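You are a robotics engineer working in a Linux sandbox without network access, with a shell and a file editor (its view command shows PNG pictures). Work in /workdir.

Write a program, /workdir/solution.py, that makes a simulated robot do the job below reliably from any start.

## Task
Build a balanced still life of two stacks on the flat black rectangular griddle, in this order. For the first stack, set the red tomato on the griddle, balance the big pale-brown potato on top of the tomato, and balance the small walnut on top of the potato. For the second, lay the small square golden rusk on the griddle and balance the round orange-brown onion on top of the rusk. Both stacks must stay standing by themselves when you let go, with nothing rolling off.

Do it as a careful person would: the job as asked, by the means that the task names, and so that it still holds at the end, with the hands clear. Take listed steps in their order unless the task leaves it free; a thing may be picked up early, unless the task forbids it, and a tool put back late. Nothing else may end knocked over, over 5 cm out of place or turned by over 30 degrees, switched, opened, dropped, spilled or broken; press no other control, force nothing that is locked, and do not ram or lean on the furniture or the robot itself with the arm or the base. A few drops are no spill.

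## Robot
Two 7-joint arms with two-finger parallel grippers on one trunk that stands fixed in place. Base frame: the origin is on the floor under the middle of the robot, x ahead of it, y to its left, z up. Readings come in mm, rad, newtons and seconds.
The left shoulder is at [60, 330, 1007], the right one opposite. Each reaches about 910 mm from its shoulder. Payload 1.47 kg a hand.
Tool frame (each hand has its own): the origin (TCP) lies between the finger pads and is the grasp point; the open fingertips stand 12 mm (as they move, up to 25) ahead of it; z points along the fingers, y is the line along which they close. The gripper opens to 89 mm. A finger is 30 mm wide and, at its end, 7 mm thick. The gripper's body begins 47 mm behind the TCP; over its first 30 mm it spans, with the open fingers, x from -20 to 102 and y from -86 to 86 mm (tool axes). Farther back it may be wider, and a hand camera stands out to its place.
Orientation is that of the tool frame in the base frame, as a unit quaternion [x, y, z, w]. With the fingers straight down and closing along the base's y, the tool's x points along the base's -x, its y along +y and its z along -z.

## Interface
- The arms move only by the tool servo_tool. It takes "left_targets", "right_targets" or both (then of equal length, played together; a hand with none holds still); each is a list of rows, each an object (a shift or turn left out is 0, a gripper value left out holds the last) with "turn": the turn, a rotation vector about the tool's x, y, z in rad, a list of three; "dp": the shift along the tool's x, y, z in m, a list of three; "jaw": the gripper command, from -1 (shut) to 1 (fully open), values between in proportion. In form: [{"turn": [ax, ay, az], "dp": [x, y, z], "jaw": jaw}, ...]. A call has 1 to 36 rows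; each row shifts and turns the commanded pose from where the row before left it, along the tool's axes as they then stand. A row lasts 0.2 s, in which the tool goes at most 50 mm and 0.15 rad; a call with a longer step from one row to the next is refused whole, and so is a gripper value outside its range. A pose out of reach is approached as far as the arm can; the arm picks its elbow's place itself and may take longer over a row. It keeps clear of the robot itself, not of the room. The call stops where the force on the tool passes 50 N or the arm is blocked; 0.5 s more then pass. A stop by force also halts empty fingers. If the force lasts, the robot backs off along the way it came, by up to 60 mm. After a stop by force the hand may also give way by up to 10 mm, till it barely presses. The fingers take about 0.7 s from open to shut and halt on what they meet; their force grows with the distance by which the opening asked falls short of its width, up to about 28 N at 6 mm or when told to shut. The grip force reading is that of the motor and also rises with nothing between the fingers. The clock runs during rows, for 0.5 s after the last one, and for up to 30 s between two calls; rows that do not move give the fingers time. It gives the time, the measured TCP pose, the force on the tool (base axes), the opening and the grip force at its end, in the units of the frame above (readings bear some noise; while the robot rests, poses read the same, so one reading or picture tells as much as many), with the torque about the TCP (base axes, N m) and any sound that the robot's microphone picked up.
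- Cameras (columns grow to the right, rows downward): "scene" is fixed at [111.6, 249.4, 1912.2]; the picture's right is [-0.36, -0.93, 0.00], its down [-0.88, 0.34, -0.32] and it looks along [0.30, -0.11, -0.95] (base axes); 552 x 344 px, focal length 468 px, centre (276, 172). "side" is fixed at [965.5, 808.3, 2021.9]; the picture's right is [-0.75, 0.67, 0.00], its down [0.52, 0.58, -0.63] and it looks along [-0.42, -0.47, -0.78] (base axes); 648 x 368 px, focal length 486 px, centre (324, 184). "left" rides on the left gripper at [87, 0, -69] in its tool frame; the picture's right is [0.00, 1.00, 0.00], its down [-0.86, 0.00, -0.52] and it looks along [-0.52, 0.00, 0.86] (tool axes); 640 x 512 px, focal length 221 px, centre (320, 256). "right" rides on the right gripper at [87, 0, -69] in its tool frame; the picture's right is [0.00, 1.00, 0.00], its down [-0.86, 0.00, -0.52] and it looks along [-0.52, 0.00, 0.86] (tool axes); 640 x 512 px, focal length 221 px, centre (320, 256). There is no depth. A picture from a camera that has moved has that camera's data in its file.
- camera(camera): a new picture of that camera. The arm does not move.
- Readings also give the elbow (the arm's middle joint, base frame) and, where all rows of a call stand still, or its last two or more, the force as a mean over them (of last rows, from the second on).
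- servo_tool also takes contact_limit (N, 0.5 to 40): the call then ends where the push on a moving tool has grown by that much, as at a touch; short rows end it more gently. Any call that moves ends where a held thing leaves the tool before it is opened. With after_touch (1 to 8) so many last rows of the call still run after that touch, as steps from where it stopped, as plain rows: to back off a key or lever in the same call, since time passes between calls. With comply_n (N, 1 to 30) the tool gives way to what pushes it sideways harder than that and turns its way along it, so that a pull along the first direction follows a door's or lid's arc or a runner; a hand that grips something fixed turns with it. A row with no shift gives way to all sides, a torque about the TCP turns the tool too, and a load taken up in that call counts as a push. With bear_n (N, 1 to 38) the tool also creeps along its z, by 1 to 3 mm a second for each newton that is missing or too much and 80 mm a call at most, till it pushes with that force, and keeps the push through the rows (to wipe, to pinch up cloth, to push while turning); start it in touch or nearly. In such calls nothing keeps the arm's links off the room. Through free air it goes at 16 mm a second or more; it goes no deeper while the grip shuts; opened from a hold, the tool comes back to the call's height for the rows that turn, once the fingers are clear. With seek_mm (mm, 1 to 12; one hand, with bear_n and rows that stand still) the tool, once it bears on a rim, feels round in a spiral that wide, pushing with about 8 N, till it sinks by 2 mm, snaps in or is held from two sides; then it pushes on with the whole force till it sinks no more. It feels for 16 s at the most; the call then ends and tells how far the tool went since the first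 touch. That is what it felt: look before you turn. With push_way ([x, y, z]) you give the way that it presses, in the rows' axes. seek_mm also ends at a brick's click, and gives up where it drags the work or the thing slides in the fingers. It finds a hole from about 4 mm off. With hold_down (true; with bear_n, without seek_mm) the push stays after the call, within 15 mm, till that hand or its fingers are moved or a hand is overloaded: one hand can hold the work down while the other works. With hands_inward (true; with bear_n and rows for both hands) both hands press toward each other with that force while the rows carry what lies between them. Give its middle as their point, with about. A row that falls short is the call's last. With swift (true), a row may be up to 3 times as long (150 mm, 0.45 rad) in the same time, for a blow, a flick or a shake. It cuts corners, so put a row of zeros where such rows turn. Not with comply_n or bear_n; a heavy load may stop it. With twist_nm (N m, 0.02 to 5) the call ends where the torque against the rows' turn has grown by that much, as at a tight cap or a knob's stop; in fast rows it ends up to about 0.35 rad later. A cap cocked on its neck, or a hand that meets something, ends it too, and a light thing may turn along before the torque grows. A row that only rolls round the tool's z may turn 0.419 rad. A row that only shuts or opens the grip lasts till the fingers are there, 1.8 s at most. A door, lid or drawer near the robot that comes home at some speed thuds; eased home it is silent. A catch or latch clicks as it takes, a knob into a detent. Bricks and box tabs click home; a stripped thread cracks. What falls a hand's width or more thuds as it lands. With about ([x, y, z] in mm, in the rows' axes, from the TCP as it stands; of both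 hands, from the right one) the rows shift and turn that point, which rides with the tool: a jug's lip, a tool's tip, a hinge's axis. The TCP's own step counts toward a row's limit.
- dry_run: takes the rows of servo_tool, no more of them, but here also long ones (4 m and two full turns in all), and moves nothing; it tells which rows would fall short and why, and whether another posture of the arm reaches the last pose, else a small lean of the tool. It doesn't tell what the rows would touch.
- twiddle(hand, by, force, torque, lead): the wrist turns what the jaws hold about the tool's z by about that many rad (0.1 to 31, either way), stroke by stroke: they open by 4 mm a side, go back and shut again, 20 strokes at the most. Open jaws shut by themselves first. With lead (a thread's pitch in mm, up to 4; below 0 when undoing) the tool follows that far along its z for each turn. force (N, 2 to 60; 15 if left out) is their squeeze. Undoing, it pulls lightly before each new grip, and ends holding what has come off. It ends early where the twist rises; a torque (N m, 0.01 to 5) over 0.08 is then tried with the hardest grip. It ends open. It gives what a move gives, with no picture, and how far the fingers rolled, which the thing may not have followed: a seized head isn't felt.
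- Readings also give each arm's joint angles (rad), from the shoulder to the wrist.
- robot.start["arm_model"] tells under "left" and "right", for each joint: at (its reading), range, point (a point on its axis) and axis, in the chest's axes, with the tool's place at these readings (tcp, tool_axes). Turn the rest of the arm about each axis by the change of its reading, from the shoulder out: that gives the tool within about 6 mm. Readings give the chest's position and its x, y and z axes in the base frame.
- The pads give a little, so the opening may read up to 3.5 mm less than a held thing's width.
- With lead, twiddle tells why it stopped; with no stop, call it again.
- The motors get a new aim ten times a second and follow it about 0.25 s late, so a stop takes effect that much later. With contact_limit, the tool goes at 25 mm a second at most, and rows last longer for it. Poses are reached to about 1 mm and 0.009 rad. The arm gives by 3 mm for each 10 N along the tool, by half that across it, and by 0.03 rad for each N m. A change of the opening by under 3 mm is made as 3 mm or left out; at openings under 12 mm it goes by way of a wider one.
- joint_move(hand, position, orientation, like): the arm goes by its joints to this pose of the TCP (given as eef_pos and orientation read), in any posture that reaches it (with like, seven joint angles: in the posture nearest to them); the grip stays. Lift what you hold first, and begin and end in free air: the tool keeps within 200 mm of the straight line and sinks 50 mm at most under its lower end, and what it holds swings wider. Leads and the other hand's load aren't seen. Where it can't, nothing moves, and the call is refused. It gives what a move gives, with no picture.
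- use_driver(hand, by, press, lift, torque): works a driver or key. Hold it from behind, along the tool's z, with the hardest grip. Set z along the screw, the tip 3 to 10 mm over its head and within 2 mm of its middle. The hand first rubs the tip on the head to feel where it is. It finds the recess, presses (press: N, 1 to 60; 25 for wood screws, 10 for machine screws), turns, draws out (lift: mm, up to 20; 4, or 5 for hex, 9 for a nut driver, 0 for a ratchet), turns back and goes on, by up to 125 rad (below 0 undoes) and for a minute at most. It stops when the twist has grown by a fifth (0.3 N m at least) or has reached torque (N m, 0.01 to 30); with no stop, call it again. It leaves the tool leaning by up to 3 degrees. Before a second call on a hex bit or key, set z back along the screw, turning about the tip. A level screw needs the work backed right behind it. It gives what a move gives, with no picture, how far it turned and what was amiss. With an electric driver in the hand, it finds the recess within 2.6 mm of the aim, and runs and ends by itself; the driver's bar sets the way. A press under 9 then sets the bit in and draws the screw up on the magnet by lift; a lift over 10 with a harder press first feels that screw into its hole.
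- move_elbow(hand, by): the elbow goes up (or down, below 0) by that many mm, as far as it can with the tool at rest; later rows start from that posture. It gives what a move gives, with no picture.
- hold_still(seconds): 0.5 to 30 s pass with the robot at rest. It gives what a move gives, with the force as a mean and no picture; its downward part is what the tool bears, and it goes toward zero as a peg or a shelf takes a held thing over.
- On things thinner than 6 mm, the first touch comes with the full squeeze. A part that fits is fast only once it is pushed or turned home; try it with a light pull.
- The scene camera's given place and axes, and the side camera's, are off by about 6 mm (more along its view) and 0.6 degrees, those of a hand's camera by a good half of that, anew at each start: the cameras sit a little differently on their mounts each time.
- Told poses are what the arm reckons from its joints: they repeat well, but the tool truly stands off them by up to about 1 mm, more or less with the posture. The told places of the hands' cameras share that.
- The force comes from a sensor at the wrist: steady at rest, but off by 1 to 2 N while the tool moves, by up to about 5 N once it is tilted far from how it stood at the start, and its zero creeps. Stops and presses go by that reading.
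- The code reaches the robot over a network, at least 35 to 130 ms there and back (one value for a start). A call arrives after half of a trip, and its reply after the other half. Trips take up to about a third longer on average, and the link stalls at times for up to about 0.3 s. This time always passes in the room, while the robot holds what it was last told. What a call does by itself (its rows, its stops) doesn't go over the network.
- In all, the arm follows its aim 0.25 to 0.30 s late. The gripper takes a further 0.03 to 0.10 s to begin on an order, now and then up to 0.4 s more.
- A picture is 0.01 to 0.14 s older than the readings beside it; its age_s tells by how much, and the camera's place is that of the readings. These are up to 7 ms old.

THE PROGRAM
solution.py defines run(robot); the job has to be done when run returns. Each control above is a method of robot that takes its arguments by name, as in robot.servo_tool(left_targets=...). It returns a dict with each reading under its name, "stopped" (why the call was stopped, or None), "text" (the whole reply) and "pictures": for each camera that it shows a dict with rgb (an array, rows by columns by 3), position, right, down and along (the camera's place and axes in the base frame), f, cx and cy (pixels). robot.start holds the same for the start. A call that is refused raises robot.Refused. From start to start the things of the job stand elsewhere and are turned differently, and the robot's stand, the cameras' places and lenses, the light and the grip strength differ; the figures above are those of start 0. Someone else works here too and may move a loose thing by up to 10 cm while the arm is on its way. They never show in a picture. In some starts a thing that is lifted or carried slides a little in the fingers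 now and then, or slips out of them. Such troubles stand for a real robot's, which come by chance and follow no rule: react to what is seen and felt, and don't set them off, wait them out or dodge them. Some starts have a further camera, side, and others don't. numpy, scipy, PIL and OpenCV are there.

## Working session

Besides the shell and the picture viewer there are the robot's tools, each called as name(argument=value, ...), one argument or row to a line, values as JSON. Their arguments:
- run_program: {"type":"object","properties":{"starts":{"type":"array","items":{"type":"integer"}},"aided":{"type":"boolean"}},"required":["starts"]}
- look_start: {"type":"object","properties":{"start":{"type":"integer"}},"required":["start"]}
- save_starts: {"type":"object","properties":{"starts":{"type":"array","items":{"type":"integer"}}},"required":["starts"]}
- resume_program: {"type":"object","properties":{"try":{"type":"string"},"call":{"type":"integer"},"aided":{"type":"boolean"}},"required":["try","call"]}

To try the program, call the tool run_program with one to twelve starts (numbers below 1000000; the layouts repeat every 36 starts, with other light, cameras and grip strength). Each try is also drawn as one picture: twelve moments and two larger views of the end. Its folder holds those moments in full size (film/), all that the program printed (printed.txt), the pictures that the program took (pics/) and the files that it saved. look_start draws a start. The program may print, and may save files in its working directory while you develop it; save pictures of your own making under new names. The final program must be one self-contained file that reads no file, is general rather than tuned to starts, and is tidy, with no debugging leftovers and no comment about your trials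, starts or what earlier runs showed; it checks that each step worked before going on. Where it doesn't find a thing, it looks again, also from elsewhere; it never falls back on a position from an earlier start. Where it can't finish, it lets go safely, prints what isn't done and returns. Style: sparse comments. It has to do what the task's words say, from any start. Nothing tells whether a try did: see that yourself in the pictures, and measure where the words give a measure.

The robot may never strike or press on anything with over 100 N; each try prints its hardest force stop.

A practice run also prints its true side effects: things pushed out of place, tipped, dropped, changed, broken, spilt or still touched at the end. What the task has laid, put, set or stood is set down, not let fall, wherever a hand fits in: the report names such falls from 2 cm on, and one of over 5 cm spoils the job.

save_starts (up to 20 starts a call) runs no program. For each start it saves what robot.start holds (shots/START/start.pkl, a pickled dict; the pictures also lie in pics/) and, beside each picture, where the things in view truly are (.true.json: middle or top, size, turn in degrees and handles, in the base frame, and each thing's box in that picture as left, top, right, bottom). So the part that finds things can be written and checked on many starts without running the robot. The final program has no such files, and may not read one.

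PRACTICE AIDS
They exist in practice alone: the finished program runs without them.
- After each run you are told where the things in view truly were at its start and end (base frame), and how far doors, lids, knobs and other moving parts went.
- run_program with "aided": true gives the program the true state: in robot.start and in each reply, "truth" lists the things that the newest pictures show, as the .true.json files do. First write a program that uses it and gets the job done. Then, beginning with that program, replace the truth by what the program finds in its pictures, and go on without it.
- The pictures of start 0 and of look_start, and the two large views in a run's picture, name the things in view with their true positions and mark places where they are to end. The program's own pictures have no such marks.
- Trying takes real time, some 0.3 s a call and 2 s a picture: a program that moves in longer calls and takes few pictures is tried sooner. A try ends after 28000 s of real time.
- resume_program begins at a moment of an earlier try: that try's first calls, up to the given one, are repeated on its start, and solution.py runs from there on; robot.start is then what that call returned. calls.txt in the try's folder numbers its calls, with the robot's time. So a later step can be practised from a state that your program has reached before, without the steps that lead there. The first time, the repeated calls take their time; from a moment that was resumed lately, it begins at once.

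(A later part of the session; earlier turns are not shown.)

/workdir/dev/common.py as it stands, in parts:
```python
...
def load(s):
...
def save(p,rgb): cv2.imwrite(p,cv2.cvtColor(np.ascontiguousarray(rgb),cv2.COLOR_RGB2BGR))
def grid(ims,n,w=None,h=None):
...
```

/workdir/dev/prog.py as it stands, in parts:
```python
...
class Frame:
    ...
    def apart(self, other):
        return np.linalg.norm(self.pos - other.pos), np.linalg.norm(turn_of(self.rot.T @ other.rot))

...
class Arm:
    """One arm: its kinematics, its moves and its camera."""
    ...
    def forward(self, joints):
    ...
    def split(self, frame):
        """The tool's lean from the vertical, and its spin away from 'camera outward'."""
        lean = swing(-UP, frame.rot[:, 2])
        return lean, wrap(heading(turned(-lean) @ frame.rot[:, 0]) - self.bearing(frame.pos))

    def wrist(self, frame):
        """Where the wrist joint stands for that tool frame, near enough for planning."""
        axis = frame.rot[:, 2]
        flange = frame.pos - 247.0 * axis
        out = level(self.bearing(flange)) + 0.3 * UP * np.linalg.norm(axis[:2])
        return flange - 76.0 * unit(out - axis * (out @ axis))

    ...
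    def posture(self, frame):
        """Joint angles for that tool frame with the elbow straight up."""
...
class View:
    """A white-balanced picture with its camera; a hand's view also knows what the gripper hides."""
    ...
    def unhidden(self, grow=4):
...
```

run_program(
  starts=[1,8,15,21,25,29,2,9],
  aided=true,
)

```text
start 1: the program ran to its end; ended at 26 s after 28 calls; force stops 0; side effects: none; picture: runs/013_start1/film.png
truly, at the start (base frame, mm): tomato middle [302.0, 215.0, 911.0], turned -11.0 degrees; iron griddle middle [600.0, 196.0, 901.0], turned 0.0 degrees; potato middle [309.0, 104.0, 914.0], turned -94.0 degrees; walnut middle [319.0, 296.0, 905.0], turned 0.0 degrees; hard rusk middle [799.0, 342.0, 902.0], turned -147.0 degrees; onion middle [906.0, 354.0, 920.0], turned 87.0 degrees; roaster lid middle [430.0, 466.0, 1005.0], turned -160.0 degrees; oval roaster middle [430.0, 466.0, 923.0], turned -160.0 degrees; stock pot middle [755.0, 556.0, 975.0], turned 10.0 degrees
truly, at the end (base frame, mm): tomato middle [302.0, 215.0, 911.0], turned -11.0 degrees; iron griddle middle [600.0, 196.0, 901.0], turned 0.0 degrees; potato middle [309.0, 104.0, 914.0], turned -94.0 degrees; walnut middle [319.0, 296.0, 905.0], turned 0.0 degrees; hard rusk middle [799.0, 342.0, 902.0], turned -147.0 degrees; onion middle [906.0, 354.0, 920.0], turned 87.0 degrees; stock pot middle [755.0, 556.0, 975.0], turned 10.0 degrees; bleach flagon middle [1065.0, 466.0, 1075.0], turned -40.0 degrees; plastic tub middle [1000.0, 196.0, 935.0], turned 0.0 degrees; roaster lid middle [430.0, 466.0, 1005.0], turned -160.0 degrees; floor cleaner bottle middle [980.0, 606.0, 1040.0], turned 0.0 degrees
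left 24.9 [ 0.12  0.43 -0.14  1.    0.07  1.32 -0.03] [ 722.1  308.5 1180.4] (array([-0.01, -0.4 ,  0.  ]), np.float64(0.0017002989035210803))
clock: 26.3
left_eef_pos: [745.8, 308.4, 1197.5]
left_orientation: [0.98, -0.015, 0.199, 0.003]
left_contact_force: [0.0, -0.2, 0.2]
left_ft_torque: [0.03, 0.01, 0.02]
left_finger_gap: 88.8
left_gripper_force: 0.1
left_joint angles: [0.068, 0.742, -0.14, 0.421, 0.113, 1.58, -0.024]
left_elbow: [295. ...  mm and 0.0 rad)
right_eef_pos: [250.0, -460.2, 1247.1]
right_orientation: [0.956, -0.294, 0.001, -0.002]
right_contact_force: [0.0, 0.1, 0.0]
right_ft_torque: [-0.01, 0.0, 0.0]
right_finger_gap: 88.8
right_gripper_force: 0.0
right_joint angles: [-0.564, -0.604, -0.019, 1.735, -0.009, 2.009, 0.014]
right_elbow: [-45.1, -264.9, 1278.0]
left joints allow a turn about the tool's z of: [3.142, -3.142]
chest position: [0.0, -0.1, 1007.0]
chest axes: [[1.0, 0.0, 0.0], [0.0, 1.0, 0.0], [0.0, 0.0, 1.0]]

start 8: the program ran to its end; ended at 46 s after 32 calls; force stops 0; side effects: none; picture: runs/013_start8/film.png
truly, at the start (base frame, mm): tomato middle [292.0, 261.0, 911.0], turned 17.0 degrees; iron griddle middle [550.0, 238.0, 901.0], turned 0.0 degrees; potato middle [266.0, 110.0, 914.0], turned -55.0 degrees; walnut middle [269.0, 338.0, 905.0], turned 0.0 degrees; hard rusk middle [798.0, 308.0, 902.0], turned 166.0 degrees; onion middle [792.0, 375.0, 920.0], turned 1.0 degrees; roaster lid middle [380.0, 508.0, 1005.0], turned -160.0 degrees; oval roaster middle [380.0, 508.0, 923.0], turned -160.0 degrees; oven knob middle [629.0, -360.0, 745.0], turned to -0.0 degrees (shut 0.0, open 210.0); front right ring knob middle [629.0, -285.0, 745.0], turned to -0.0 degrees (shut 0.0, open 180.0); back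 right ring knob middle [629.0, -210.0, 745.0], turned to -0.0 degrees (shut 0.0, open 180.0); back left ring knob middle [629.0, -135.0, 745.0], turned to -0.0 degrees (shut 0.0, open 180.0)
truly, at the end (base frame, mm): tomato middle [292.0, 261.0, 911.0], turned 17.0 degrees; iron griddle middle [550.0, 238.0, 901.0], turned 0.0 degrees; potato middle [266.0, 110.0, 914.0], turned -55.0 degrees; walnut middle [269.0, 338.0, 905.0], turned 0.0 degrees; hard rusk middle [798.0, 308.0, 902.0], turned 166.0 degrees; onion middle [792.0, 375.0, 920.0], turned 1.0 degrees; roaster lid middle [380.0, 508.0, 1005.0], turned -160.0 degrees; stock pot middle [705.0, 598.0, 975.0], turned 10.0 degrees
truly, parts that move: oven knob turns from 0 (shut) to 210 (open) degrees: -0 at the start, -0 to -0 on the way, -0 at the end; front right ring knob turns from 0 (shut) to 180 (open) degrees: -0 at the start, -0 to -0 on the way, -0 at the end; back right ring knob turns from 0 (shut) to 180 (open) degrees: -0 at the start, -0 to -0 on the way, -0 at the end; back left ring knob turns from 0 (shut) to 180 (open) degrees: -0 at the start, -0 to -0 on the way, -0 at the end
967, -2.967]
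chest position: [0.2, 0.0, 1007.0]
chest axes: [[1.0, 0.0, 0.0], [0.0, 1.0, -0.0001], [0.0, 0.0001, 1.0]]
8 miss [ 588.5   352.75 1203.8 ] [-16.8  -90.45   4.  ] .0
right_gripper_force: 0.1
right_joint angles: [-0.574, -0.604, -0.01, 1.735, -0.01, 2.009, 0.014]
right_elbow: [-44.0, -264.0, 1278.1]
left joints allow a turn about the tool's z of: [2.967, -2.967]
chest position: [0.2, -0.1, 1007.0]
chest axes: [[1.0, 0.0, 0.0], [0.0, 1.0, 0.0], [0.0, 0.0, 1.0]]
9 miss [ 626.13  284.88 1195.83] [-49.93 -21.98  11.07] .0
right_gripper_force: 0.0
right_joint angles: [-0.574, -0.604, -0.01, 1.735, -0.01, 2.009, 0.014]
right_elbow: [-44.0, -264.0, 1278.1]
left joints allow a turn about the tool's z of: [2.967, -2.967]
chest position: [0.2, -0.1, 1007.0]
chest axes: [[1.0, 0.0, 0.0], [0.0, 1.0, 0.0], [0.0, 0.0, 1.0]]
10 miss [ 644.53  368.43 1192.15] [ -67.03 -104.53   14.85] .0
right_gripper_force: 0.0
right_joint angles: [-0.574, -0.604, -0.01, 1.735, -0.01, 2.009, 0.014]
right_elbow: [-44.0, -264.0, 1278.1]
left joints allow a turn about the tool's z of: [2.967, -2.967]
chest position: [0.2, -0.1, 1007.0]
chest axes: [[1.0, 0.0, 0.0], [0.0, 1.0, 0.0], [0.0, 0.0, 1.0]]
11 miss [ 682.01  303.53 1185.43] [-98.61 -38.53  20.37] .0
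right_gripper_force: 0.1
right_joint angles: [-0.574, -0.604, -0.01, 1.735, -0.01, 2.009, 0.014]
right_elbow: [-44.0, -264.0, 1278.1]
left joints allow a turn about the tool's z of: [2.967, -2.967]
chest position: [0.2, -0.1, 1007.0]
chest axes: [[1.0, 0.0, 0.0], [0.0, 1.0, 0.0], [0.0, 0.0, 1.0]]
left 44.6 [-3.05 -0.34 -3.08  0.9  -0.04  1.88  0.03] [ 583.4  265.  1205.8] (array([ 0.02, -0.03,  0.  ]), np.float64(0.011307040776664223))
clock: 46.2
left_eef_pos: [599.6, 262.2, 1217.4]
left_orientation: [0.998, -0.057, 0.014, -0.009]
left_contact_force: [-0.2, 0.3, 0.1]
left_ft_torque: [-0.04, -0.03, -0.01]
left_finger_gap: 89.0
left_gripper_force: 0.1
left_joint angles: [-3.026, -0.569, -3.081, 0.485, -0.061, 2.063, 0.024]
left_elb ... .0 rad)
right_eef_pos: [250.1, -459.9, 1246.9]
right_orientation: [0.955, -0.296, -0.001, 0.002]
right_contact_force: [-0.1, -0.2, -0.1]
right_ft_torque: [0.03, -0.01, 0.0]
right_finger_gap: 89.0
right_gripper_force: 0.0
right_joint angles: [-0.574, -0.604, -0.01, 1.735, -0.01, 2.009, 0.014]
right_elbow: [-44.0, -264.0, 1278.1]
left joints allow a turn about the tool's z of: [2.967, -2.967]
chest position: [0.2, -0.1, 1007.0]
chest axes: [[1.0, 0.0, 0.0001], [0.0, 1.0, 0.0], [-0.0001, 0.0, 1.0]]

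start 15: the program ran to its end; ended at 25 s after 28 calls; force stops 0; side effects: none; picture: runs/013_start15/film.png
truly, at the start (base frame, mm): tomato middle [362.0, -50.0, 911.0], turned 33.0 degrees; iron griddle middle [557.0, -220.0, 901.0], turned -45.0 degrees; potato middle [275.0, -111.0, 914.0], turned -99.0 degrees; walnut middle [430.0, 49.0, 905.0], turned -45.0 degrees; hard rusk middle [793.0, -221.0, 902.0], turned -153.0 degrees; onion middle [859.0, -304.0, 920.0], turned -112.0 degrees; roaster lid middle [628.0, 91.0, 1005.0], turned 155.0 degrees; oval roaster middle [628.0, 91.0, 923.0], turned 155.0 degrees
truly, at the end (base frame, mm): tomato middle [362.0, -50.0, 911.0], turned 33.0 degrees; iron griddle middle [557.0, -220.0, 901.0], turned -45.0 degrees; potato middle [275.0, -111.0, 914.0], turned -99.0 degrees; walnut middle [430.0, 49.0, 905.0], turned -45.0 degrees; hard rusk middle [793.0, -221.0, 902.0], turned -153.0 degrees; onion middle [859.0, -304.0, 920.0], turned -112.0 degrees; plastic tub middle [840.0, -503.0, 935.0], turned -45.0 degrees; stock pot middle [921.0, -75.0, 975.0], turned -35.0 degrees; bleach flagon middle [1077.0, -358.0, 1075.0], turned -85.0 degrees
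right 23.6 [ 0.28  0.43 -0.41  0.95  0.2   1.49 -0.09] [ 690.6 -315.2 1186.2] (array([ 0.01, -0.3 ,  0.  ]), np.float64(-0.0010299683850076846))
clock: 24.7
left_eef_pos: [249.9, 460.2, 1247.4]
left_orientation: [0.955, 0.296, -0.001, 0.0]
left_contact_force: [-0.1, 0.0, -0.3]
left_ft_torque: [0.01, -0.02, -0.01]
left_finger_gap: 88.8
left_gripper_force: 0.0
left_joint angles: [-0.574, -0.6, -0.01, 1.731, -0.009, 2.012, 0.012]
left_elbow: [- ... : [0.0, 1.0, 0.3]
right_ft_torque: [-0.16, 0.02, -0.06]
right_finger_gap: 88.8
right_gripper_force: 0.1
right_joint angles: [0.136, 0.684, -0.375, 0.489, 0.279, 1.695, -0.07]
right_elbow: [284.0, -319.0, 1203.0]
right hand out of reach, approached as far as the arm can: row 2 (row 2: the arm is stretched; short by 30.0 mm and 0.0 rad)
right joints allow a turn about the tool's z of: [3.142, -2.967]
chest position: [0.1, 0.1, 1007.3]
chest axes: [[1.0, 0.0, 0.0], [0.0, 1.0, 0.0], [0.0, 0.0, 1.0]]

start 21: the program ran to its end; ended at 26 s after 28 calls; force stops 0; side effects: none; picture: runs/013_start21/film.png
truly, at the start (base frame, mm): tomato middle [445.0, 90.0, 911.0], turned 106.0 degrees; iron griddle middle [550.0, 236.0, 901.0], turned 0.0 degrees; potato middle [275.0, 117.0, 914.0], turned -98.0 degrees; walnut middle [269.0, 336.0, 905.0], turned 0.0 degrees; hard rusk middle [678.0, 415.0, 902.0], turned -128.0 degrees; onion middle [782.0, 385.0, 920.0], turned 78.0 degrees; roaster lid middle [380.0, 506.0, 1005.0], turned -160.0 degrees; oval roaster middle [380.0, 506.0, 923.0], turned -160.0 degrees; stock pot middle [705.0, 596.0, 975.0], turned 10.0 degrees
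truly, at the end (base frame, mm): tomato middle [445.0, 90.0, 911.0], turned 106.0 degrees; iron griddle middle [550.0, 236.0, 901.0], turned 0.0 degrees; potato middle [275.0, 117.0, 914.0], turned -98.0 degrees; walnut middle [269.0, 336.0, 905.0], turned 0.0 degrees; hard rusk middle [678.0, 415.0, 902.0], turned -128.0 degrees; onion middle [782.0, 385.0, 920.0], turned 78.0 degrees; stock pot middle [705.0, 596.0, 975.0], turned 10.0 degrees; roaster lid middle [380.0, 506.0, 1005.0], turned -160.0 degrees; bleach flagon middle [1015.0, 506.0, 1075.0], turned -40.0 degrees; plastic tub middle [950.0, 236.0, 935.0], turned 0.0 degrees; floor cleaner bottle middle [930.0, 646.0, 1040.0], turned 0.0 degrees; oval roaster middle [380.0, 506.0, 923.0], turned -160.0 degrees
left 24.6 [ 0.11  0.3  -0.25  1.09  0.09  1.52 -0.04] [ 649.1  368.3 1192.6] (array([ 0.02, -0.24,  0.  ]), np.float64(-0.0022853162522937787))
clock: 26.2
left_eef_pos: [680.6, 370.7, 1213.3]
left_orientation: [0.992, 0.031, 0.123, -0.004]
left_contact_force: [0.1, 0.1, -0.3]
left_ft_torque: [-0.02, 0.0, 0.0]
left_finger_gap: 88.7
left_gripper_force: 0.0
left_joint angles: [0.0, 0.653, -0.225, 0.447, 0.164, 1.803, -0.042]
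left_elbow: [279. ... m and 0.0 rad)
right_eef_pos: [250.2, -460.0, 1246.9]
right_orientation: [0.955, -0.296, -0.001, -0.002]
right_contact_force: [-0.2, 0.5, -0.1]
right_ft_torque: [-0.07, -0.04, 0.0]
right_finger_gap: 88.7
right_gripper_force: 0.2
right_joint angles: [-0.576, -0.6, -0.014, 1.733, -0.005, 2.012, 0.012]
right_elbow: [-43.0, -264.0, 1277.9]
left joints allow a turn about the tool's z of: [3.142, -3.142]
chest position: [0.2, 0.1, 1007.2]
chest axes: [[1.0, 0.0, 0.0], [0.0, 1.0, 0.0], [0.0, 0.0, 1.0]]

start 25: the program ran to its end; ended at 26 s after 28 calls; force stops 0; side effects: none; picture: runs/013_start25/film.png
truly, at the start (base frame, mm): tomato middle [293.0, 180.0, 911.0], turned 177.0 degrees; iron griddle middle [550.0, 180.0, 901.0], turned 0.0 degrees; potato middle [279.0, 91.0, 914.0], turned 0.0 degrees; walnut middle [269.0, 280.0, 905.0], turned 0.0 degrees; hard rusk middle [650.0, 340.0, 902.0], turned 0.0 degrees; onion middle [743.0, 341.0, 920.0], turned -20.0 degrees; roaster lid middle [382.0, 458.0, 1005.0], turned -162.0 degrees; oval roaster middle [382.0, 458.0, 923.0], turned -162.0 degrees; stock pot middle [705.0, 540.0, 975.0], turned 10.0 degrees
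truly, at the end (base frame, mm): tomato middle [293.0, 180.0, 911.0], turned 177.0 degrees; iron griddle middle [550.0, 180.0, 901.0], turned 0.0 degrees; potato middle [279.0, 91.0, 914.0], turned 0.0 degrees; walnut middle [269.0, 280.0, 905.0], turned 0.0 degrees; hard rusk middle [650.0, 340.0, 902.0], turned 0.0 degrees; onion middle [743.0, 341.0, 920.0], turned -20.0 degrees; stock pot middle [705.0, 540.0, 975.0], turned 10.0 degrees; roaster lid middle [382.0, 458.0, 1005.0], turned -162.0 degrees; bleach flagon middle [1015.0, 450.0, 1075.0], turned -40.0 degrees; oval roaster middle [382.0, 458.0, 923.0], turned -162.0 degrees; plastic tub middle [950.0, 180.0, 935.0], turned 0.0 degrees; floor cleaner bottle middle [930.0, 590.0, 1040.0], turned 0.0 degrees
left 23.9 [ 0.16  0.4  -0.2   0.89  0.08  1.72 -0.04] [ 638.2  307.5 1196.4] (array([-0.  , -0.15,  0.  ]), np.float64(-0.003232623558831804))
clock: 25.8
left_eef_pos: [652.5, 307.5, 1208.4]
left_orientation: [0.997, -0.02, 0.073, 0.0]
left_contact_force: [0.3, -0.4, -0.4]
left_ft_torque: [0.08, 0.02, 0.01]
left_finger_gap: 88.8
left_gripper_force: 0.1
left_joint angles: [0.099, 0.644, -0.208, 0.435, 0.145, 1.922, -0.038]
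left_elbow: [277 ... mm and 0.0 rad)
right_eef_pos: [250.0, -460.0, 1246.7]
right_orientation: [0.955, -0.296, 0.0, -0.001]
right_contact_force: [0.1, 0.5, -0.1]
right_ft_torque: [-0.07, 0.02, 0.0]
right_finger_gap: 88.8
right_gripper_force: 0.1
right_joint angles: [-0.578, -0.604, -0.012, 1.737, -0.005, 2.009, 0.012]
right_elbow: [-42.9, -263.1, 1278.2]
left joints allow a turn about the tool's z of: [2.967, -3.142]
chest position: [-0.1, -0.0, 1006.9]
chest axes: [[1.0, 0.0, 0.0], [0.0, 1.0, 0.0], [0.0, 0.0, 1.0]]

start 29: the program ran to its end; ended at 24 s after 28 calls; force stops 0; side effects: none; picture: runs/013_start29/film.png
truly, at the start (base frame, mm): tomato middle [405.0, 27.0, 911.0], turned -45.0 degrees; iron griddle middle [592.0, -186.0, 901.0], turned -45.0 degrees; potato middle [346.0, -55.0, 914.0], turned 53.0 degrees; walnut middle [464.0, 83.0, 905.0], turned -45.0 degrees; hard rusk middle [796.0, -185.0, 902.0], turned -174.0 degrees; onion middle [895.0, -277.0, 920.0], turned -66.0 degrees; roaster lid middle [663.0, 125.0, 1005.0], turned 155.0 degrees
truly, at the end (base frame, mm): tomato middle [405.0, 27.0, 911.0], turned -45.0 degrees; iron griddle middle [592.0, -186.0, 901.0], turned -45.0 degrees; potato middle [346.0, -55.0, 914.0], turned 53.0 degrees; walnut middle [464.0, 83.0, 905.0], turned -45.0 degrees; hard rusk middle [796.0, -185.0, 902.0], turned -174.0 degrees; onion middle [895.0, -277.0, 920.0], turned -66.0 degrees; plastic tub middle [875.0, -468.0, 935.0], turned -45.0 degrees; stock pot middle [956.0, -41.0, 975.0], turned -35.0 degrees; bleach flagon middle [1112.0, -323.0, 1075.0], turned -85.0 degrees
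right 22.6 [ 0.24  0.4  -0.28  0.96  0.14  1.49 -0.06] [ 683.5 -286.9 1192.2] (array([ 0.03, -0.3 ,  0.  ]), np.float64(-3.3944344056902054e-05))
clock: 23.9
left_eef_pos: [249.8, 460.1, 1247.2]
left_orientation: [0.956, 0.294, 0.001, 0.001]
left_contact_force: [0.3, -0.2, 0.2]
left_ft_torque: [0.03, 0.05, -0.01]
left_finger_gap: 88.8
left_gripper_force: 0.2
left_joint angles: [-0.572, -0.604, -0.016, 1.737, -0.007, 2.007, 0.01]
left_elbow: [ ... 0.4, -0.1, -0.2]
right_ft_torque: [0.01, -0.06, -0.01]
right_finger_gap: 88.8
right_gripper_force: 0.2
right_joint angles: [0.141, 0.698, -0.272, 0.424, 0.213, 1.733, -0.047]
right_elbow: [287.0, -312.1, 1199.0]
right hand out of reach, approached as far as the arm can: row 2 (row 2: the arm is stretched; short by 29.0 mm and 0.0 rad)
right joints allow a turn about the tool's z of: [3.142, -2.967]
chest position: [0.0, 0.1, 1007.1]
chest axes: [[1.0, 0.0, 0.0], [0.0, 1.0, 0.0], [0.0, 0.0, 1.0]]

start 2: the program ran to its end; ended at 26 s after 28 calls; force stops 0; side effects: none; picture: runs/013_start2/film.png
truly, at the start (base frame, mm): tomato middle [349.0, 278.0, 911.0], turned 3.0 degrees; iron griddle middle [600.0, 293.0, 901.0], turned 0.0 degrees; potato middle [319.0, 188.0, 914.0], turned 48.0 degrees; walnut middle [319.0, 393.0, 905.0], turned 0.0 degrees; hard rusk middle [722.0, 447.0, 902.0], turned -67.0 degrees; onion middle [838.0, 443.0, 920.0], turned 101.0 degrees; roaster lid middle [430.0, 563.0, 1005.0], turned -160.0 degrees; oval roaster middle [430.0, 563.0, 923.0], turned -160.0 degrees; stock pot middle [755.0, 653.0, 975.0], turned 10.0 degrees
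truly, at the end (base frame, mm): tomato middle [349.0, 278.0, 911.0], turned 3.0 degrees; iron griddle middle [600.0, 293.0, 901.0], turned 0.0 degrees; potato middle [319.0, 188.0, 914.0], turned 48.0 degrees; walnut middle [319.0, 393.0, 905.0], turned 0.0 degrees; hard rusk middle [722.0, 447.0, 902.0], turned -67.0 degrees; onion middle [838.0, 443.0, 920.0], turned 101.0 degrees; stock pot middle [755.0, 653.0, 975.0], turned 10.0 degrees; roaster lid middle [430.0, 563.0, 1005.0], turned -160.0 degrees; plastic tub middle [1000.0, 293.0, 935.0], turned 0.0 degrees; bleach flagon middle [1065.0, 563.0, 1075.0], turned -40.0 degrees; oval roaster middle [430.0, 563.0, 923.0], turned -160.0 degrees
left 24.5 [-0.05  0.38 -0.07  1.01  0.03  1.46 -0.01] [ 680.7  392.7 1184.8] (array([ 0.03, -0.3 ,  0.  ]), np.float64(0.004668204183976954))
clock: 25.9
left_eef_pos: [705.8, 395.9, 1201.3]
left_orientation: [0.988, 0.053, 0.148, -0.008]
left_contact_force: [0.0, 0.2, 0.0]
left_ft_torque: [0.0, -0.01, 0.0]
left_finger_gap: 88.8
left_gripper_force: 0.1
left_joint angles: [-0.084, 0.695, -0.063, 0.433, 0.045, 1.717, -0.005]
left_elbow: [28 ... .0 mm and 0.0 rad)
right_eef_pos: [250.0, -459.7, 1247.1]
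right_orientation: [0.955, -0.297, 0.0, 0.0]
right_contact_force: [-0.1, -0.2, 0.0]
right_ft_torque: [0.02, -0.01, 0.0]
right_finger_gap: 88.8
right_gripper_force: 0.0
right_joint angles: [-0.574, -0.602, -0.012, 1.735, -0.007, 2.011, 0.014]
right_elbow: [-44.0, -264.1, 1278.0]
left joints allow a turn about the tool's z of: [3.142, -3.142]
chest position: [-0.1, 0.1, 1007.0]
chest axes: [[1.0, 0.0, 0.0], [0.0, 1.0, 0.0], [0.0, 0.0, 1.0]]

start 9: the program ran to its end; ended at 46 s after 30 calls; force stops 0; side effects: none; picture: runs/013_start9/film.png
truly, at the start (base frame, mm): tomato middle [249.0, 203.0, 911.0], turned 162.0 degrees; iron griddle middle [550.0, 189.0, 901.0], turned 0.0 degrees; potato middle [279.0, 100.0, 914.0], turned 0.0 degrees; walnut middle [269.0, 289.0, 905.0], turned 0.0 degrees; hard rusk middle [797.0, 218.0, 902.0], turned -172.0 degrees; onion middle [811.0, 357.0, 920.0], turned -141.0 degrees; roaster lid middle [383.0, 468.0, 1005.0], turned -161.0 degrees; oval roaster middle [383.0, 467.0, 923.0], turned -161.0 degrees; stock pot middle [705.0, 549.0, 975.0], turned 10.0 degrees
truly, at the end (base frame, mm): tomato middle [249.0, 203.0, 911.0], turned 162.0 degrees; iron griddle middle [550.0, 189.0, 901.0], turned 0.0 degrees; potato middle [279.0, 100.0, 914.0], turned 0.0 degrees; walnut middle [269.0, 289.0, 905.0], turned 0.0 degrees; hard rusk middle [797.0, 218.0, 902.0], turned -172.0 degrees; onion middle [811.0, 357.0, 920.0], turned -141.0 degrees; plastic tub middle [950.0, 189.0, 935.0], turned 0.0 degrees; stock pot middle [705.0, 549.0, 975.0], turned 10.0 degrees; bleach flagon middle [1015.0, 459.0, 1075.0], turned -40.0 degrees; roaster lid middle [383.0, 468.0, 1005.0], turned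 -161.0 degrees
2.967, -3.142]
chest position: [0.1, -0.3, 1006.9]
chest axes: [[1.0, 0.0, 0.0], [0.0, 1.0, 0.0001], [0.0, -0.0001, 1.0]]
4 miss [ 400.58  301.28 1211.  ] [-20.58 -35.38   0.1 ] 8.8
right_gripper_force: 0.0
right_joint angles: [-0.565, -0.6, -0.016, 1.731, -0.01, 2.012, 0.019]
right_elbow: [-43.9, -265.1, 1278.0]
left joints allow a turn about the tool's z of: [2.967, -2.967]
chest position: [0.1, -0.2, 1006.9]
chest axes: [[1.0, 0.0, 0.0], [0.0, 1.0, 0.0], [0.0, 0.0, 1.0]]
6 miss [ 508.6   303.32 1211.  ] [-25.   -42.42  -0.5 ] ht_gripper_force: 0.2
right_joint angles: [-0.565, -0.6, -0.016, 1.731, -0.01, 2.012, 0.019]
right_elbow: [-44.0, -265.0, 1277.9]
left joints allow a turn about the tool's z of: [2.967, -2.967]
chest position: [0.1, -0.1, 1006.9]
chest axes: [[1.0, 0.0, 0.0], [0.0, 1.0, -0.0001], [0.0, 0.0001, 1.0]]
8 miss [ 584.88  307.16 1202.66] [-10.08 -46.76   4.84] r_force: 0.0
right_joint angles: [-0.565, -0.599, -0.016, 1.731, -0.01, 2.014, 0.019]
right_elbow: [-43.0, -265.1, 1279.0]
left joints allow a turn about the tool's z of: [2.967, -2.967]
chest position: [0.1, -0.1, 1006.9]
chest axes: [[1.0, 0.0001, 0.0], [-0.0001, 1.0, -0.0001], [0.0, 0.0001, 1.0]]
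10 miss [ 646.48  310.99 1191.62] [-13.28 -57.39   5.58] 8
right_gripper_force: 0.1
right_joint angles: [-0.565, -0.599, -0.016, 1.731, -0.01, 2.012, 0.019]
right_elbow: [-42.8, -265.1, 1278.9]
left joints allow a turn about the tool's z of: [2.967, -2.967]
chest position: [0.1, -0.2, 1006.9]
chest axes: [[1.0, 0.0, 0.0], [0.0, 1.0, 0.0], [0.0, 0.0, 1.0]]
left 44.6 [-3.07 -0.45 -3.01  0.89 -0.06  1.51  0.02] [ 688.8  239.  1187.9] (array([-0.04, -0.29,  0.  ]), np.float64(-0.006387327519251862))
clock: 45.8
left_eef_pos: [704.9, 236.7, 1198.4]
left_orientation: [0.986, -0.073, 0.148, 0.012]
left_contact_force: [0.1, 0.0, -0.9]
left_ft_torque: [-0.01, -0.01, 0.0]
left_finger_gap: 88.8
left_gripper_force: 0.0
left_joint angles: [-3.033, -0.688, -3.023, 0.457, -0.086, 1.7, 0.016]
left_elbow: [ ... and 0.0 rad)
right_eef_pos: [249.9, -460.2, 1246.9]
right_orientation: [0.955, -0.297, -0.002, 0.0]
right_contact_force: [0.2, 0.2, 0.1]
right_ft_torque: [-0.04, 0.02, 0.0]
right_finger_gap: 88.8
right_gripper_force: 0.1
right_joint angles: [-0.565, -0.6, -0.016, 1.731, -0.012, 2.012, 0.019]
right_elbow: [-44.2, -265.0, 1278.0]
left joints allow a turn about the tool's z of: [2.967, -2.967]
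chest position: [0.2, -0.2, 1006.9]
chest axes: [[1.0, 0.0, -0.0001], [0.0, 1.0, 0.0], [0.0001, 0.0, 1.0]]
```

```bash
cd /workdir/dev; head -8 ../runs/013_start8/calls.txt;  head -5 ../runs/013_start9/calls.txt; grep -h "out of reach\|short" ../runs/013_start[189]/printed.txt | cut -c1-260| head; grep "^[0-9]* miss" ../runs/013_start8/printed.txt | cut -c1-80; python - <<'EOF'
from common import *
import os
np.set_printoptions(precision=1,suppress=True,linewidth=200)
S=sorted(int(s) for s in os.listdir('../shots') if os.path.exists(f'../shots/{s}/start.pkl'))
for s in S[:44]:
    d,_,_=load(s); print(s,np.array(d['left_joint angles']),np.array(d['left_eef_pos']).astype(int),np.array(d['right_joint angles']),np.array(d['right_eef_pos']).astype(int))
print(d['arm_model']['left']['range'])
EOF
```

```text
1 3.9 s joint_move
2 8.2 s joint_move
3 8.3 s camera
4 16.8 s servo_tool
5 24.6 s servo_tool
6 29.3 s servo_tool
7 30.5 s servo_tool
8 32.0 s servo_tool
1 4.1 s joint_move
2 11.2 s joint_move
3 11.3 s camera
4 19.3 s servo_tool
5 27.1 s servo_tool
1 miss [ 268.35  219.09 1208.06] [-139.85   55.71  -10.66] .0
2 miss [ 297.01  300.79 1208.06] [-166.41  -26.79  -10.46] .0
4 miss [ 399.3   316.96 1208.06] [-18.4  -49.26  -1.36] 9.0
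6 miss [ 501.88  334.79 1208.06] [-27.78 -76.09   0.54] ht_gripper_force: 0.1
8 miss [ 588.5   352.75 1203.8 ] [-16.8  -90.45   4.  ] .0
9 miss [ 626.13  284.88 1195.83] [-49.93 -21.98  11.07] .0
10 miss [ 644.53  368.43 1192.15] [ -67.03 -104.53   14.85] .0
11 miss [ 682.01  303.53 1185.43] [-98.61 -38.53  20.37] .0
0 [-1.  -0.9  0.4  2.   0.3  1.9  2.5] [ 289  360 1172] [ 0.9  0.   0.1  1.3 -0.   1.8 -2.2] [ 317   43 1205]
1 [-1.  -0.4  0.4  1.9  0.2  1.6  2.5] [ 392  491 1137] [ 0.7  0.1  0.1  1.5 -0.   1.6 -2.3] [ 390   21 1145]
2 [-1.4 -0.4  0.7  1.8  0.3  1.7  2.4] [ 392  518 1149] [ 0.9 -0.   0.1  1.5  0.   1.6 -2.2] [ 316   46 1153]
3 [ 1.  -0.8 -0.3  2.  -0.2  1.9 -2.5] [ 281  272 1191] [ 1.3 -0.9 -0.6  1.9 -0.5  2.  -2.4] [ 327 -329 1191]
4 [-1.3 -0.5  0.8  1.8  0.4  1.8  2.6] [ 421  392 1165] [ 0.9 -0.   0.1  1.6  0.   1.6 -2.2] [ 316   46 1138]
5 [-1.2 -0.4  0.6  1.9  0.2  1.6  2.5] [ 400  506 1135] [ 2.  -0.7 -1.4  1.4 -0.7  1.8 -2.7] [ 549 -330 1135]
6 [ 1.3 -1.  -0.5  1.9 -0.5  2.  -2.4] [ 313  340 1179] [ 0.9  0.   0.1  1.4 -0.   1.7 -2.2] [ 315   57 1170]
7 [ 1.2 -0.9 -0.4  2.  -0.3  2.  -2.4] [ 279  273 1189] [ 1.6 -0.7 -0.9  1.6 -0.6  2.  -2.6] [ 433 -329 1189]
8 [-1.1 -0.6  0.5  1.7  0.3  2.   2.6] [ 344  370 1229] [ 1.3 -0.7 -0.9  2.  -0.5  1.6 -2.6] [ 434 -330 1096]
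9 [ 1.  -0.7 -0.6  1.9 -0.4  1.8 -2.7] [ 372  354 1167] [-1.1 -0.5  0.8  1.7  0.3  1.7  2.8] [ 433 -330 1167]
10 [-1.2 -0.5  0.4  1.7  0.2  2.   2.4] [ 323  445 1236] [ 0.9 -0.   0.1  1.4  0.   1.7 -2.2] [ 318   40 1185]
11 [-1.  -0.8  0.3  2.   0.2  1.8  2.5] [ 297  409 1168] [ 1.  -0.8 -0.5  2.  -0.4  1.9 -2.6] [ 327 -330 1168]
12 [-1.1 -0.6  0.4  1.8  0.2  1.9  2.5] [ 320  411 1221] [ 1.6 -1.  -0.9  1.9 -0.8  1.9 -2.4] [ 434 -329 1096]
13 [-1.1 -0.7  0.4  2.   0.3  1.8  2.4] [ 302  419 1175] [ 0.8  0.1  0.   1.4 -0.   1.7 -2.3] [ 391   18 1166]
14 [-1.  -0.4  0.4  1.8  0.2  1.7  2.6] [ 387  465 1167] [ 0.9 -0.1  0.1  1.5  0.   1.7 -2.2] [ 318   32 1164]
15 [ 0.7 -0.1  0.2  1.5  0.   1.7 -2.3] [ 320   12 1191] [ 1.2 -0.7 -0.4  1.9 -0.3  1.9 -2.4] [ 305 -244 1189]
16 [-1.  -0.5  0.3  1.9  0.2  1.8  2.4] [ 324  480 1175] [ 1.1 -0.8 -0.5  1.9 -0.4  1.9 -2.5] [ 327 -330 1176]
17 [-1.4 -0.3  0.8  1.5  0.2  1.8  2.6] [ 422  481 1206] [ 0.8 -0.1  0.1  1.5  0.   1.7 -2.2] [ 320   18 1175]
18 [-1.1 -0.6  0.5  1.7  0.3  2.   2.6] [ 331  380 1228] [ 1.3 -0.7 -0.9  2.  -0.5  1.6 -2.7] [ 433 -330 1095]
19 [-1.3 -0.3  0.7  1.4  0.2  1.9  2.6] [ 408  475 1233] [ 0.8 -0.1  0.1  1.6  0.   1.6 -2.2] [ 319   25 1160]
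20 [ 0.6 -0.1  0.1  1.4  0.   1.8 -2.4] [ 389   47 1198] [ 1.1 -0.8 -0.4  2.  -0.3  1.9 -2.4] [ 298 -254 1178]
21 [-1.  -0.6  0.4  2.   0.2  1.7  2.6] [ 354  420 1136] [ 0.8 -0.   0.1  1.4  0.   1.8 -2.2] [ 320   14 1209]
22 [-1.1 -0.4  0.4  1.9  0.2  1.6  2.4] [ 378  518 1137] [ 1.1 -0.9 -0.5  2.1 -0.4  1.8 -2.5] [ 327 -330 1137]
23 [ 1.2 -0.9 -0.4  1.9 -0.3  2.  -2.3] [ 271  282 1197] [ 0.9 -0.   0.1  1.4  0.   1.7 -2.2] [ 318   33 1188]
24 [ 1.  -0.8 -0.5  2.  -0.3  1.9 -2.6] [ 323  331 1178] [ 0.9 -0.8 -0.5  2.  -0.3  1.9 -2.7] [ 327 -330 1178]
25 [-1.2 -0.4  0.6  1.7  0.2  1.8  2.5] [ 389  487 1199] [-1.  -0.8  0.5  1.9  0.4  1.9  2.6] [ 327 -330 1198]
26 [-1.1 -0.8  0.3  1.8  0.2  2.1  2.4] [ 251  388 1241] [ 0.8 -0.   0.1  1.3  0.   1.8 -2.2] [ 320   20 1214]
27 [-1.3 -0.5  0.6  1.6  0.3  2.   2.5] [ 357  409 1241] [ 0.9 -0.   0.1  1.3  0.   1.9 -2.2] [ 320   13 1232]
28 [-0.9 -0.4  0.3  1.7  0.1  1.8  2.6] [ 372  486 1193] [ 0.9 -0.   0.1  1.5  0.   1.6 -2.1] [ 314   61 1145]
29 [ 0.7 -0.2  0.1  1.5  0.   1.9 -2.3] [ 314   59 1235] [ 1.2 -0.6 -0.4  1.7 -0.3  1.9 -2.4] [ 323 -219 1226]
30 [-0.6 -0.4  0.2  1.8  0.1  1.8  2.7] [ 376  448 1193] [ 1.8 -0.9 -0.8  1.6 -0.8  2.1 -2.4] [ 434 -330 1192]
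31 [-1.3 -0.4  0.7  1.6  0.3  1.8  2.5] [ 395  438 1207] [ 0.8  0.1  0.1  1.5 -0.   1.5 -2.3] [ 387   59 1110]
32 [-0.7 -0.6  0.2  2.   0.1  1.8  2.6] [ 322  416 1163] [-1.  -0.8  0.5  2.   0.4  1.9  2.6] [ 327 -329 1163]
33 [-1.2 -0.7  0.5  1.7  0.4  2.1  2.5] [ 309  344 1239] [-1.2 -0.6  0.9  2.   0.5  1.6  2.7] [ 434 -330 1095]
34 [-1.1 -0.4  0.4  1.7  0.1  1.8  2.4] [ 357  520 1197] [ 1.1 -0.8 -0.5  1.9 -0.4  2.  -2.6] [ 326 -329 1197]
35 [ 0.8 -0.1  0.1  1.4  0.   1.9 -2.3] [ 320   14 1229] [-1.2 -0.7  0.6  1.9  0.4  1.8  2.5] [ 358 -357 1164]
51 [ 0.7 -0.2 -0.   1.6 -0.   1.7 -2.5] [ 383   78 1175] [ 1.1 -0.7 -0.6  2.  -0.4  1.7 -2.5] [ 367 -281 1132]
56 [ 0.7 -0.2  0.1  1.5  0.   1.9 -2.3] [ 313   64 1233] [ 1.2 -0.8 -0.4  1.9 -0.3  1.9 -2.4] [ 303 -247 1184]
65 [ 0.7 -0.2 -0.1  1.6 -0.   1.8 -2.5] [ 379   95 1200] [ 1.2 -0.5 -0.5  1.8 -0.2  1.9 -2.4] [ 341 -190 1206]
71 [ 0.8 -0.2  0.1  1.6  0.   1.7 -2.3] [ 319   20 1178] [ 1.1 -0.8 -0.4  2.  -0.3  1.9 -2.4] [ 298 -252 1173]
87 [ 0.8 -0.2 -0.1  1.8 -0.   1.6 -2.5] [ 381   87 1138] [-1.2 -0.6  0.7  1.9  0.4  1.7  2.6] [ 401 -387 1146]
92 [ 0.6 -0.1  0.1  1.6  0.   1.7 -2.5] [ 384   76 1188] [ 1.3 -0.8 -0.8  1.9 -0.6  1.8 -2.5] [ 392 -337 1141]
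101 [ 0.8 -0.2 -0.2  1.6 -0.   1.8 -2.5] [ 378  100 1195] [ 1.2 -0.7 -0.4  1.9 -0.3  1.9 -2.4] [ 310 -237 1201]
107 [ 0.7  0.1  0.1  1.4 -0.   1.7 -2.3] [ 391  -19 1159] [-1.  -0.4  0.5  1.8  0.2  1.7  2.6] [ 404 -461 1154]
[[-3.05433, 3.05433], [-2.02458, 2.05949], [-3.05433, 3.05433], [-0.05236, 3.15905], [-3.05433, 3.05433], [-1.65806, 3.10669], [-3.05433, 3.05433]]
```

```bash
cd /workdir/dev; python - <<'EOF'
from common import *
from prog import *
np.set_printoptions(precision=2,suppress=True,linewidth=200)
class R: pass
for s in (8,9,25,21):
    r=R(); r.start=pickle.load(open(f'../runs/013_start{s}/start.pkl','rb')); a=Arm(r,'left')
    P=pickle.load(open(f'../runs/013_start{s}/pics.pkl','rb'))
    for p in P[:3]:
        F=Frame(p['pos'],p['R']); q=a.posture(F); print(s,F.pos,a.split(F),q,a.forward(q)[0].apart(F),a.wrist(F)-a.shoulder)
EOF
grep -v "^right\|^chest" ../runs/013_start8/printed.txt | head -30 | cut -c1-250
```

```text
8 [-142.6  391.2 1166. ] (array([-0.26, -0.86,  0.  ]), np.float64(3.1409723943134926)) [-2.85 -0.13  0.    1.71 -0.    2.46  3.05] (np.float64(0.0033659574434959307), np.float64(0.08797362425556125)) [-342.56  103.87  372.17]
8 [ 128.5  274.8 1197.4] (array([-0.09, -0.32,  0.  ]), np.float64(1.062487779944722)) [ 2.56 -1.21  0.    2.07 -0.4   2.46  2.66] (np.float64(4.774820792647609e-10), np.float64(1.535482658302662e-12)) [  8.6   40.59 422.92]
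8 [ 130.6  274.  1197.6] (array([-0.09, -0.32,  0.  ]), np.float64(1.0547461970430696)) [ 2.5  -1.21  0.    2.08 -0.41  2.44  2.59] (np.float64(1.134926948162124e-09), np.float64(3.614681958279258e-12)) [  6.43  40.64 421.63]
9 [-159.9  379.4 1168.8] (array([-0.2 , -0.88,  0.  ]), np.float64(-3.140178939335599)) [-2.92 -0.08  0.    1.65  0.    2.47 -3.05] (np.float64(0.00212672579713475), np.float64(0.08572158539666046)) [-363.05   81.    374.82]
9 [ 246.8  224.6 1211.6] (array([ 0., -0.,  0.]), np.float64(-0.00253872179384107)) [ 0.52 -0.72  0.    1.92 -0.    1.94  0.  ] (np.float64(3.228085657724633e-13), np.float64(7.565621595058468e-16)) [120.45 -68.22 451.74]
9 [ 278.4  274.  1211.7] (array([ 0.,  0., -0.]), np.float64(0.013698756748131924)) [ 0.26 -0.68  0.    1.9  -0.    1.93  0.02] (np.float64(2.7847474288855413e-13), np.float64(1.444447419469082e-16)) [145.12 -37.72 451.99]
25 [ 207.5  246.1 1210.6] (array([-0., -0.,  0.]), np.float64(-0.0007172705120113143)) [ 0.52 -0.84  0.    1.97 -0.    2.01 -0.  ] (np.float64(2.9123585721775947e-13), np.float64(9.614779559425351e-17)) [ 80.63 -45.99 450.4 ]
25 [ 282.3  179.7 1210.4] (array([ 0.,  0., -0.]), np.float64(-0.00048650647465109387)) [ 0.59 -0.56  0.    1.83  0.    1.87 -0.  ] (np.float64(4.617981178760124e-13), np.float64(2.780663684650844e-16)) [ 160.33 -108.1   450.79]
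25 [ 285.8  266.  1210.2] (array([-0.,  0.,  0.]), np.float64(0.0013295746265886699)) [ 0.27 -0.66  0.    1.89  0.    1.91 -0.  ] (np.float64(2.5421149729252077e-13), np.float64(8.763824647643933e-17)) [152.8  -42.95 450.28]
21 [ 245.4  232.1 1213.9] (array([-0., -0.,  0.]), np.float64(-0.0025093083038680852)) [ 0.49 -0.73  0.    1.92  0.    1.95 -0.  ] (np.float64(3.6174930248074177e-13), np.float64(1.7801844017231712e-16)) [117.2  -62.15 453.4 ]
21 [ 330.8  175.9 1213.6] (array([-0.,  0.,  0.]), np.float64(0.002127105061104473)) [ 0.51 -0.43  0.    1.73  0.    1.84 -0.  ] (np.float64(2.5421149729252077e-13), np.float64(2.826076891933798e-16)) [ 205.66 -116.51  453.65]
21 [ 321.7  265.5 1213.6] (array([ 0.,  0., -0.]), np.float64(0.005544036898460281)) [ 0.24 -0.55  0.    1.82 -0.    1.88  0.01] (np.float64(2.604892696897332e-13), np.float64(9.108570628726355e-17)) [188.28 -46.81 453.57]
1 miss [ 268.35  219.09 1208.06] [-139.85   55.71  -10.66] .0
left joints allow a turn about the tool's z of: [4.189, -2.269]
2 miss [ 297.01  300.79 1208.06] [-166.41  -26.79  -10.46] .0
left joints allow a turn about the tool's z of: [4.189, -2.269]
4 miss [ 399.3   316.96 1208.06] [-18.4  -49.26  -1.36] 9.0
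left joints allow a turn about the tool's z of: [2.967, -2.967]
6 miss [ 501.88  334.79 1208.06] [-27.78 -76.09   0.54] ht_gripper_force: 0.1
left joints allow a turn about the tool's z of: [2.967, -2.967]
8 miss [ 588.5   352.75 1203.8 ] [-16.8  -90.45   4.  ] .0
left joints allow a turn about the tool's z of: [2.967, -2.967]
9 miss [ 626.13  284.88 1195.83] [-49.93 -21.98  11.07] .0
left joints allow a turn about the tool's z of: [2.967, -2.967]
10 miss [ 644.53  368.43 1192.15] [ -67.03 -104.53   14.85] .0
left joints allow a turn about the tool's z of: [2.967, -2.967]
11 miss [ 682.01  303.53 1185.43] [-98.61 -38.53  20.37] .0
left joints allow a turn about the tool's z of: [2.967, -2.967]
left 44.6 [-3.05 -0.34 -3.08  0.9  -0.04  1.88  0.03] [ 583.4  265.  1205.8] (array([ 0.02, -0.03,  0.  ]), np.float64(0.011307040776664223))
clock: 46.2
left_eef_pos: [599.6, 262.2, 1217.4]
left_orientation: [0.998, -0.057, 0.014, -0.009]
left_contact_force: [-0.2, 0.3, 0.1]
left_ft_torque: [-0.04, -0.03, -0.01]
left_finger_gap: 89.0
left_gripper_force: 0.1
left_joint angles: [-3.026, -0.569, -3.081, 0.485, -0.061, 2.063, 0.024]
left_elb ... .0 rad)
left joints allow a turn about the tool's z of: [2.967, -2.967]
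```

```bash
cd /workdir/dev; ls ../runs/013_start8/film | head -20; python - <<'EOF'
from common import *
import glob
ims=[cv2.imread(f)[...,::-1] for s in (8,9) for f in sorted(glob.glob(f'../runs/013_start{s}/film/*.png'))[:6]]
save('v.png',grid(ims,6,260,165))
EOF
```

```text
00_0s.png
01_8s.png
02_8s.png
03_17s.png
04_25s.png
05_31s.png
06_31s.png
07_36s.png
08_41s.png
09_45s.png
10_45s.png
11_46s.png
```

View /workdir/dev/v.png

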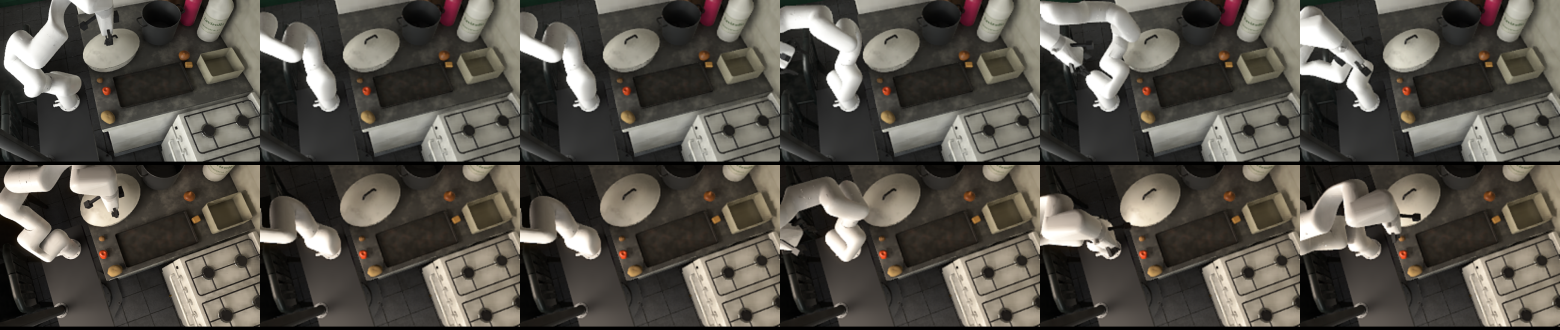

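```bash
cd /workdir/dev; cat > t_map.py <<'EOF'
from common import *
from prog import *
import time,sys
np.set_printoptions(precision=2,suppress=True,linewidth=200)
class R: pass
class FakeArm:
    def __init__(s): s.lens_error=np.zeros(7)
def survey(s,run='013'):
    P=pickle.load(open(f'../runs/{run}_start{s}/pics.pkl','rb')); fa=FakeArm(); V=[]; T={}
    for p in P:
        for t in p['truth'] or []: T[t['name']]=t
        if p['tag']=='survey':
            fa.tool=Frame(p['pos'],p['R']); fa.gap=p['gap']; V.append(View(p,fa))
    return V,T,fa
if __name__=='__main__':
    ims=[]
    for s in (1,25,15):
        V,T,_=survey(s)
        for v in V[1::3]:
            im=np.clip(v.rgb,0,255).astype(np.uint8); c,_=cv2.findContours(v.unhidden(),cv2.RETR_LIST,cv2.CHAIN_APPROX_NONE); cv2.drawContours(im,c,-1,(0,255,0),1); ims.append(im)
    save('v.png',grid(ims,4,480,384))
EOF
python t_map.py
```

```text
(no output)
```

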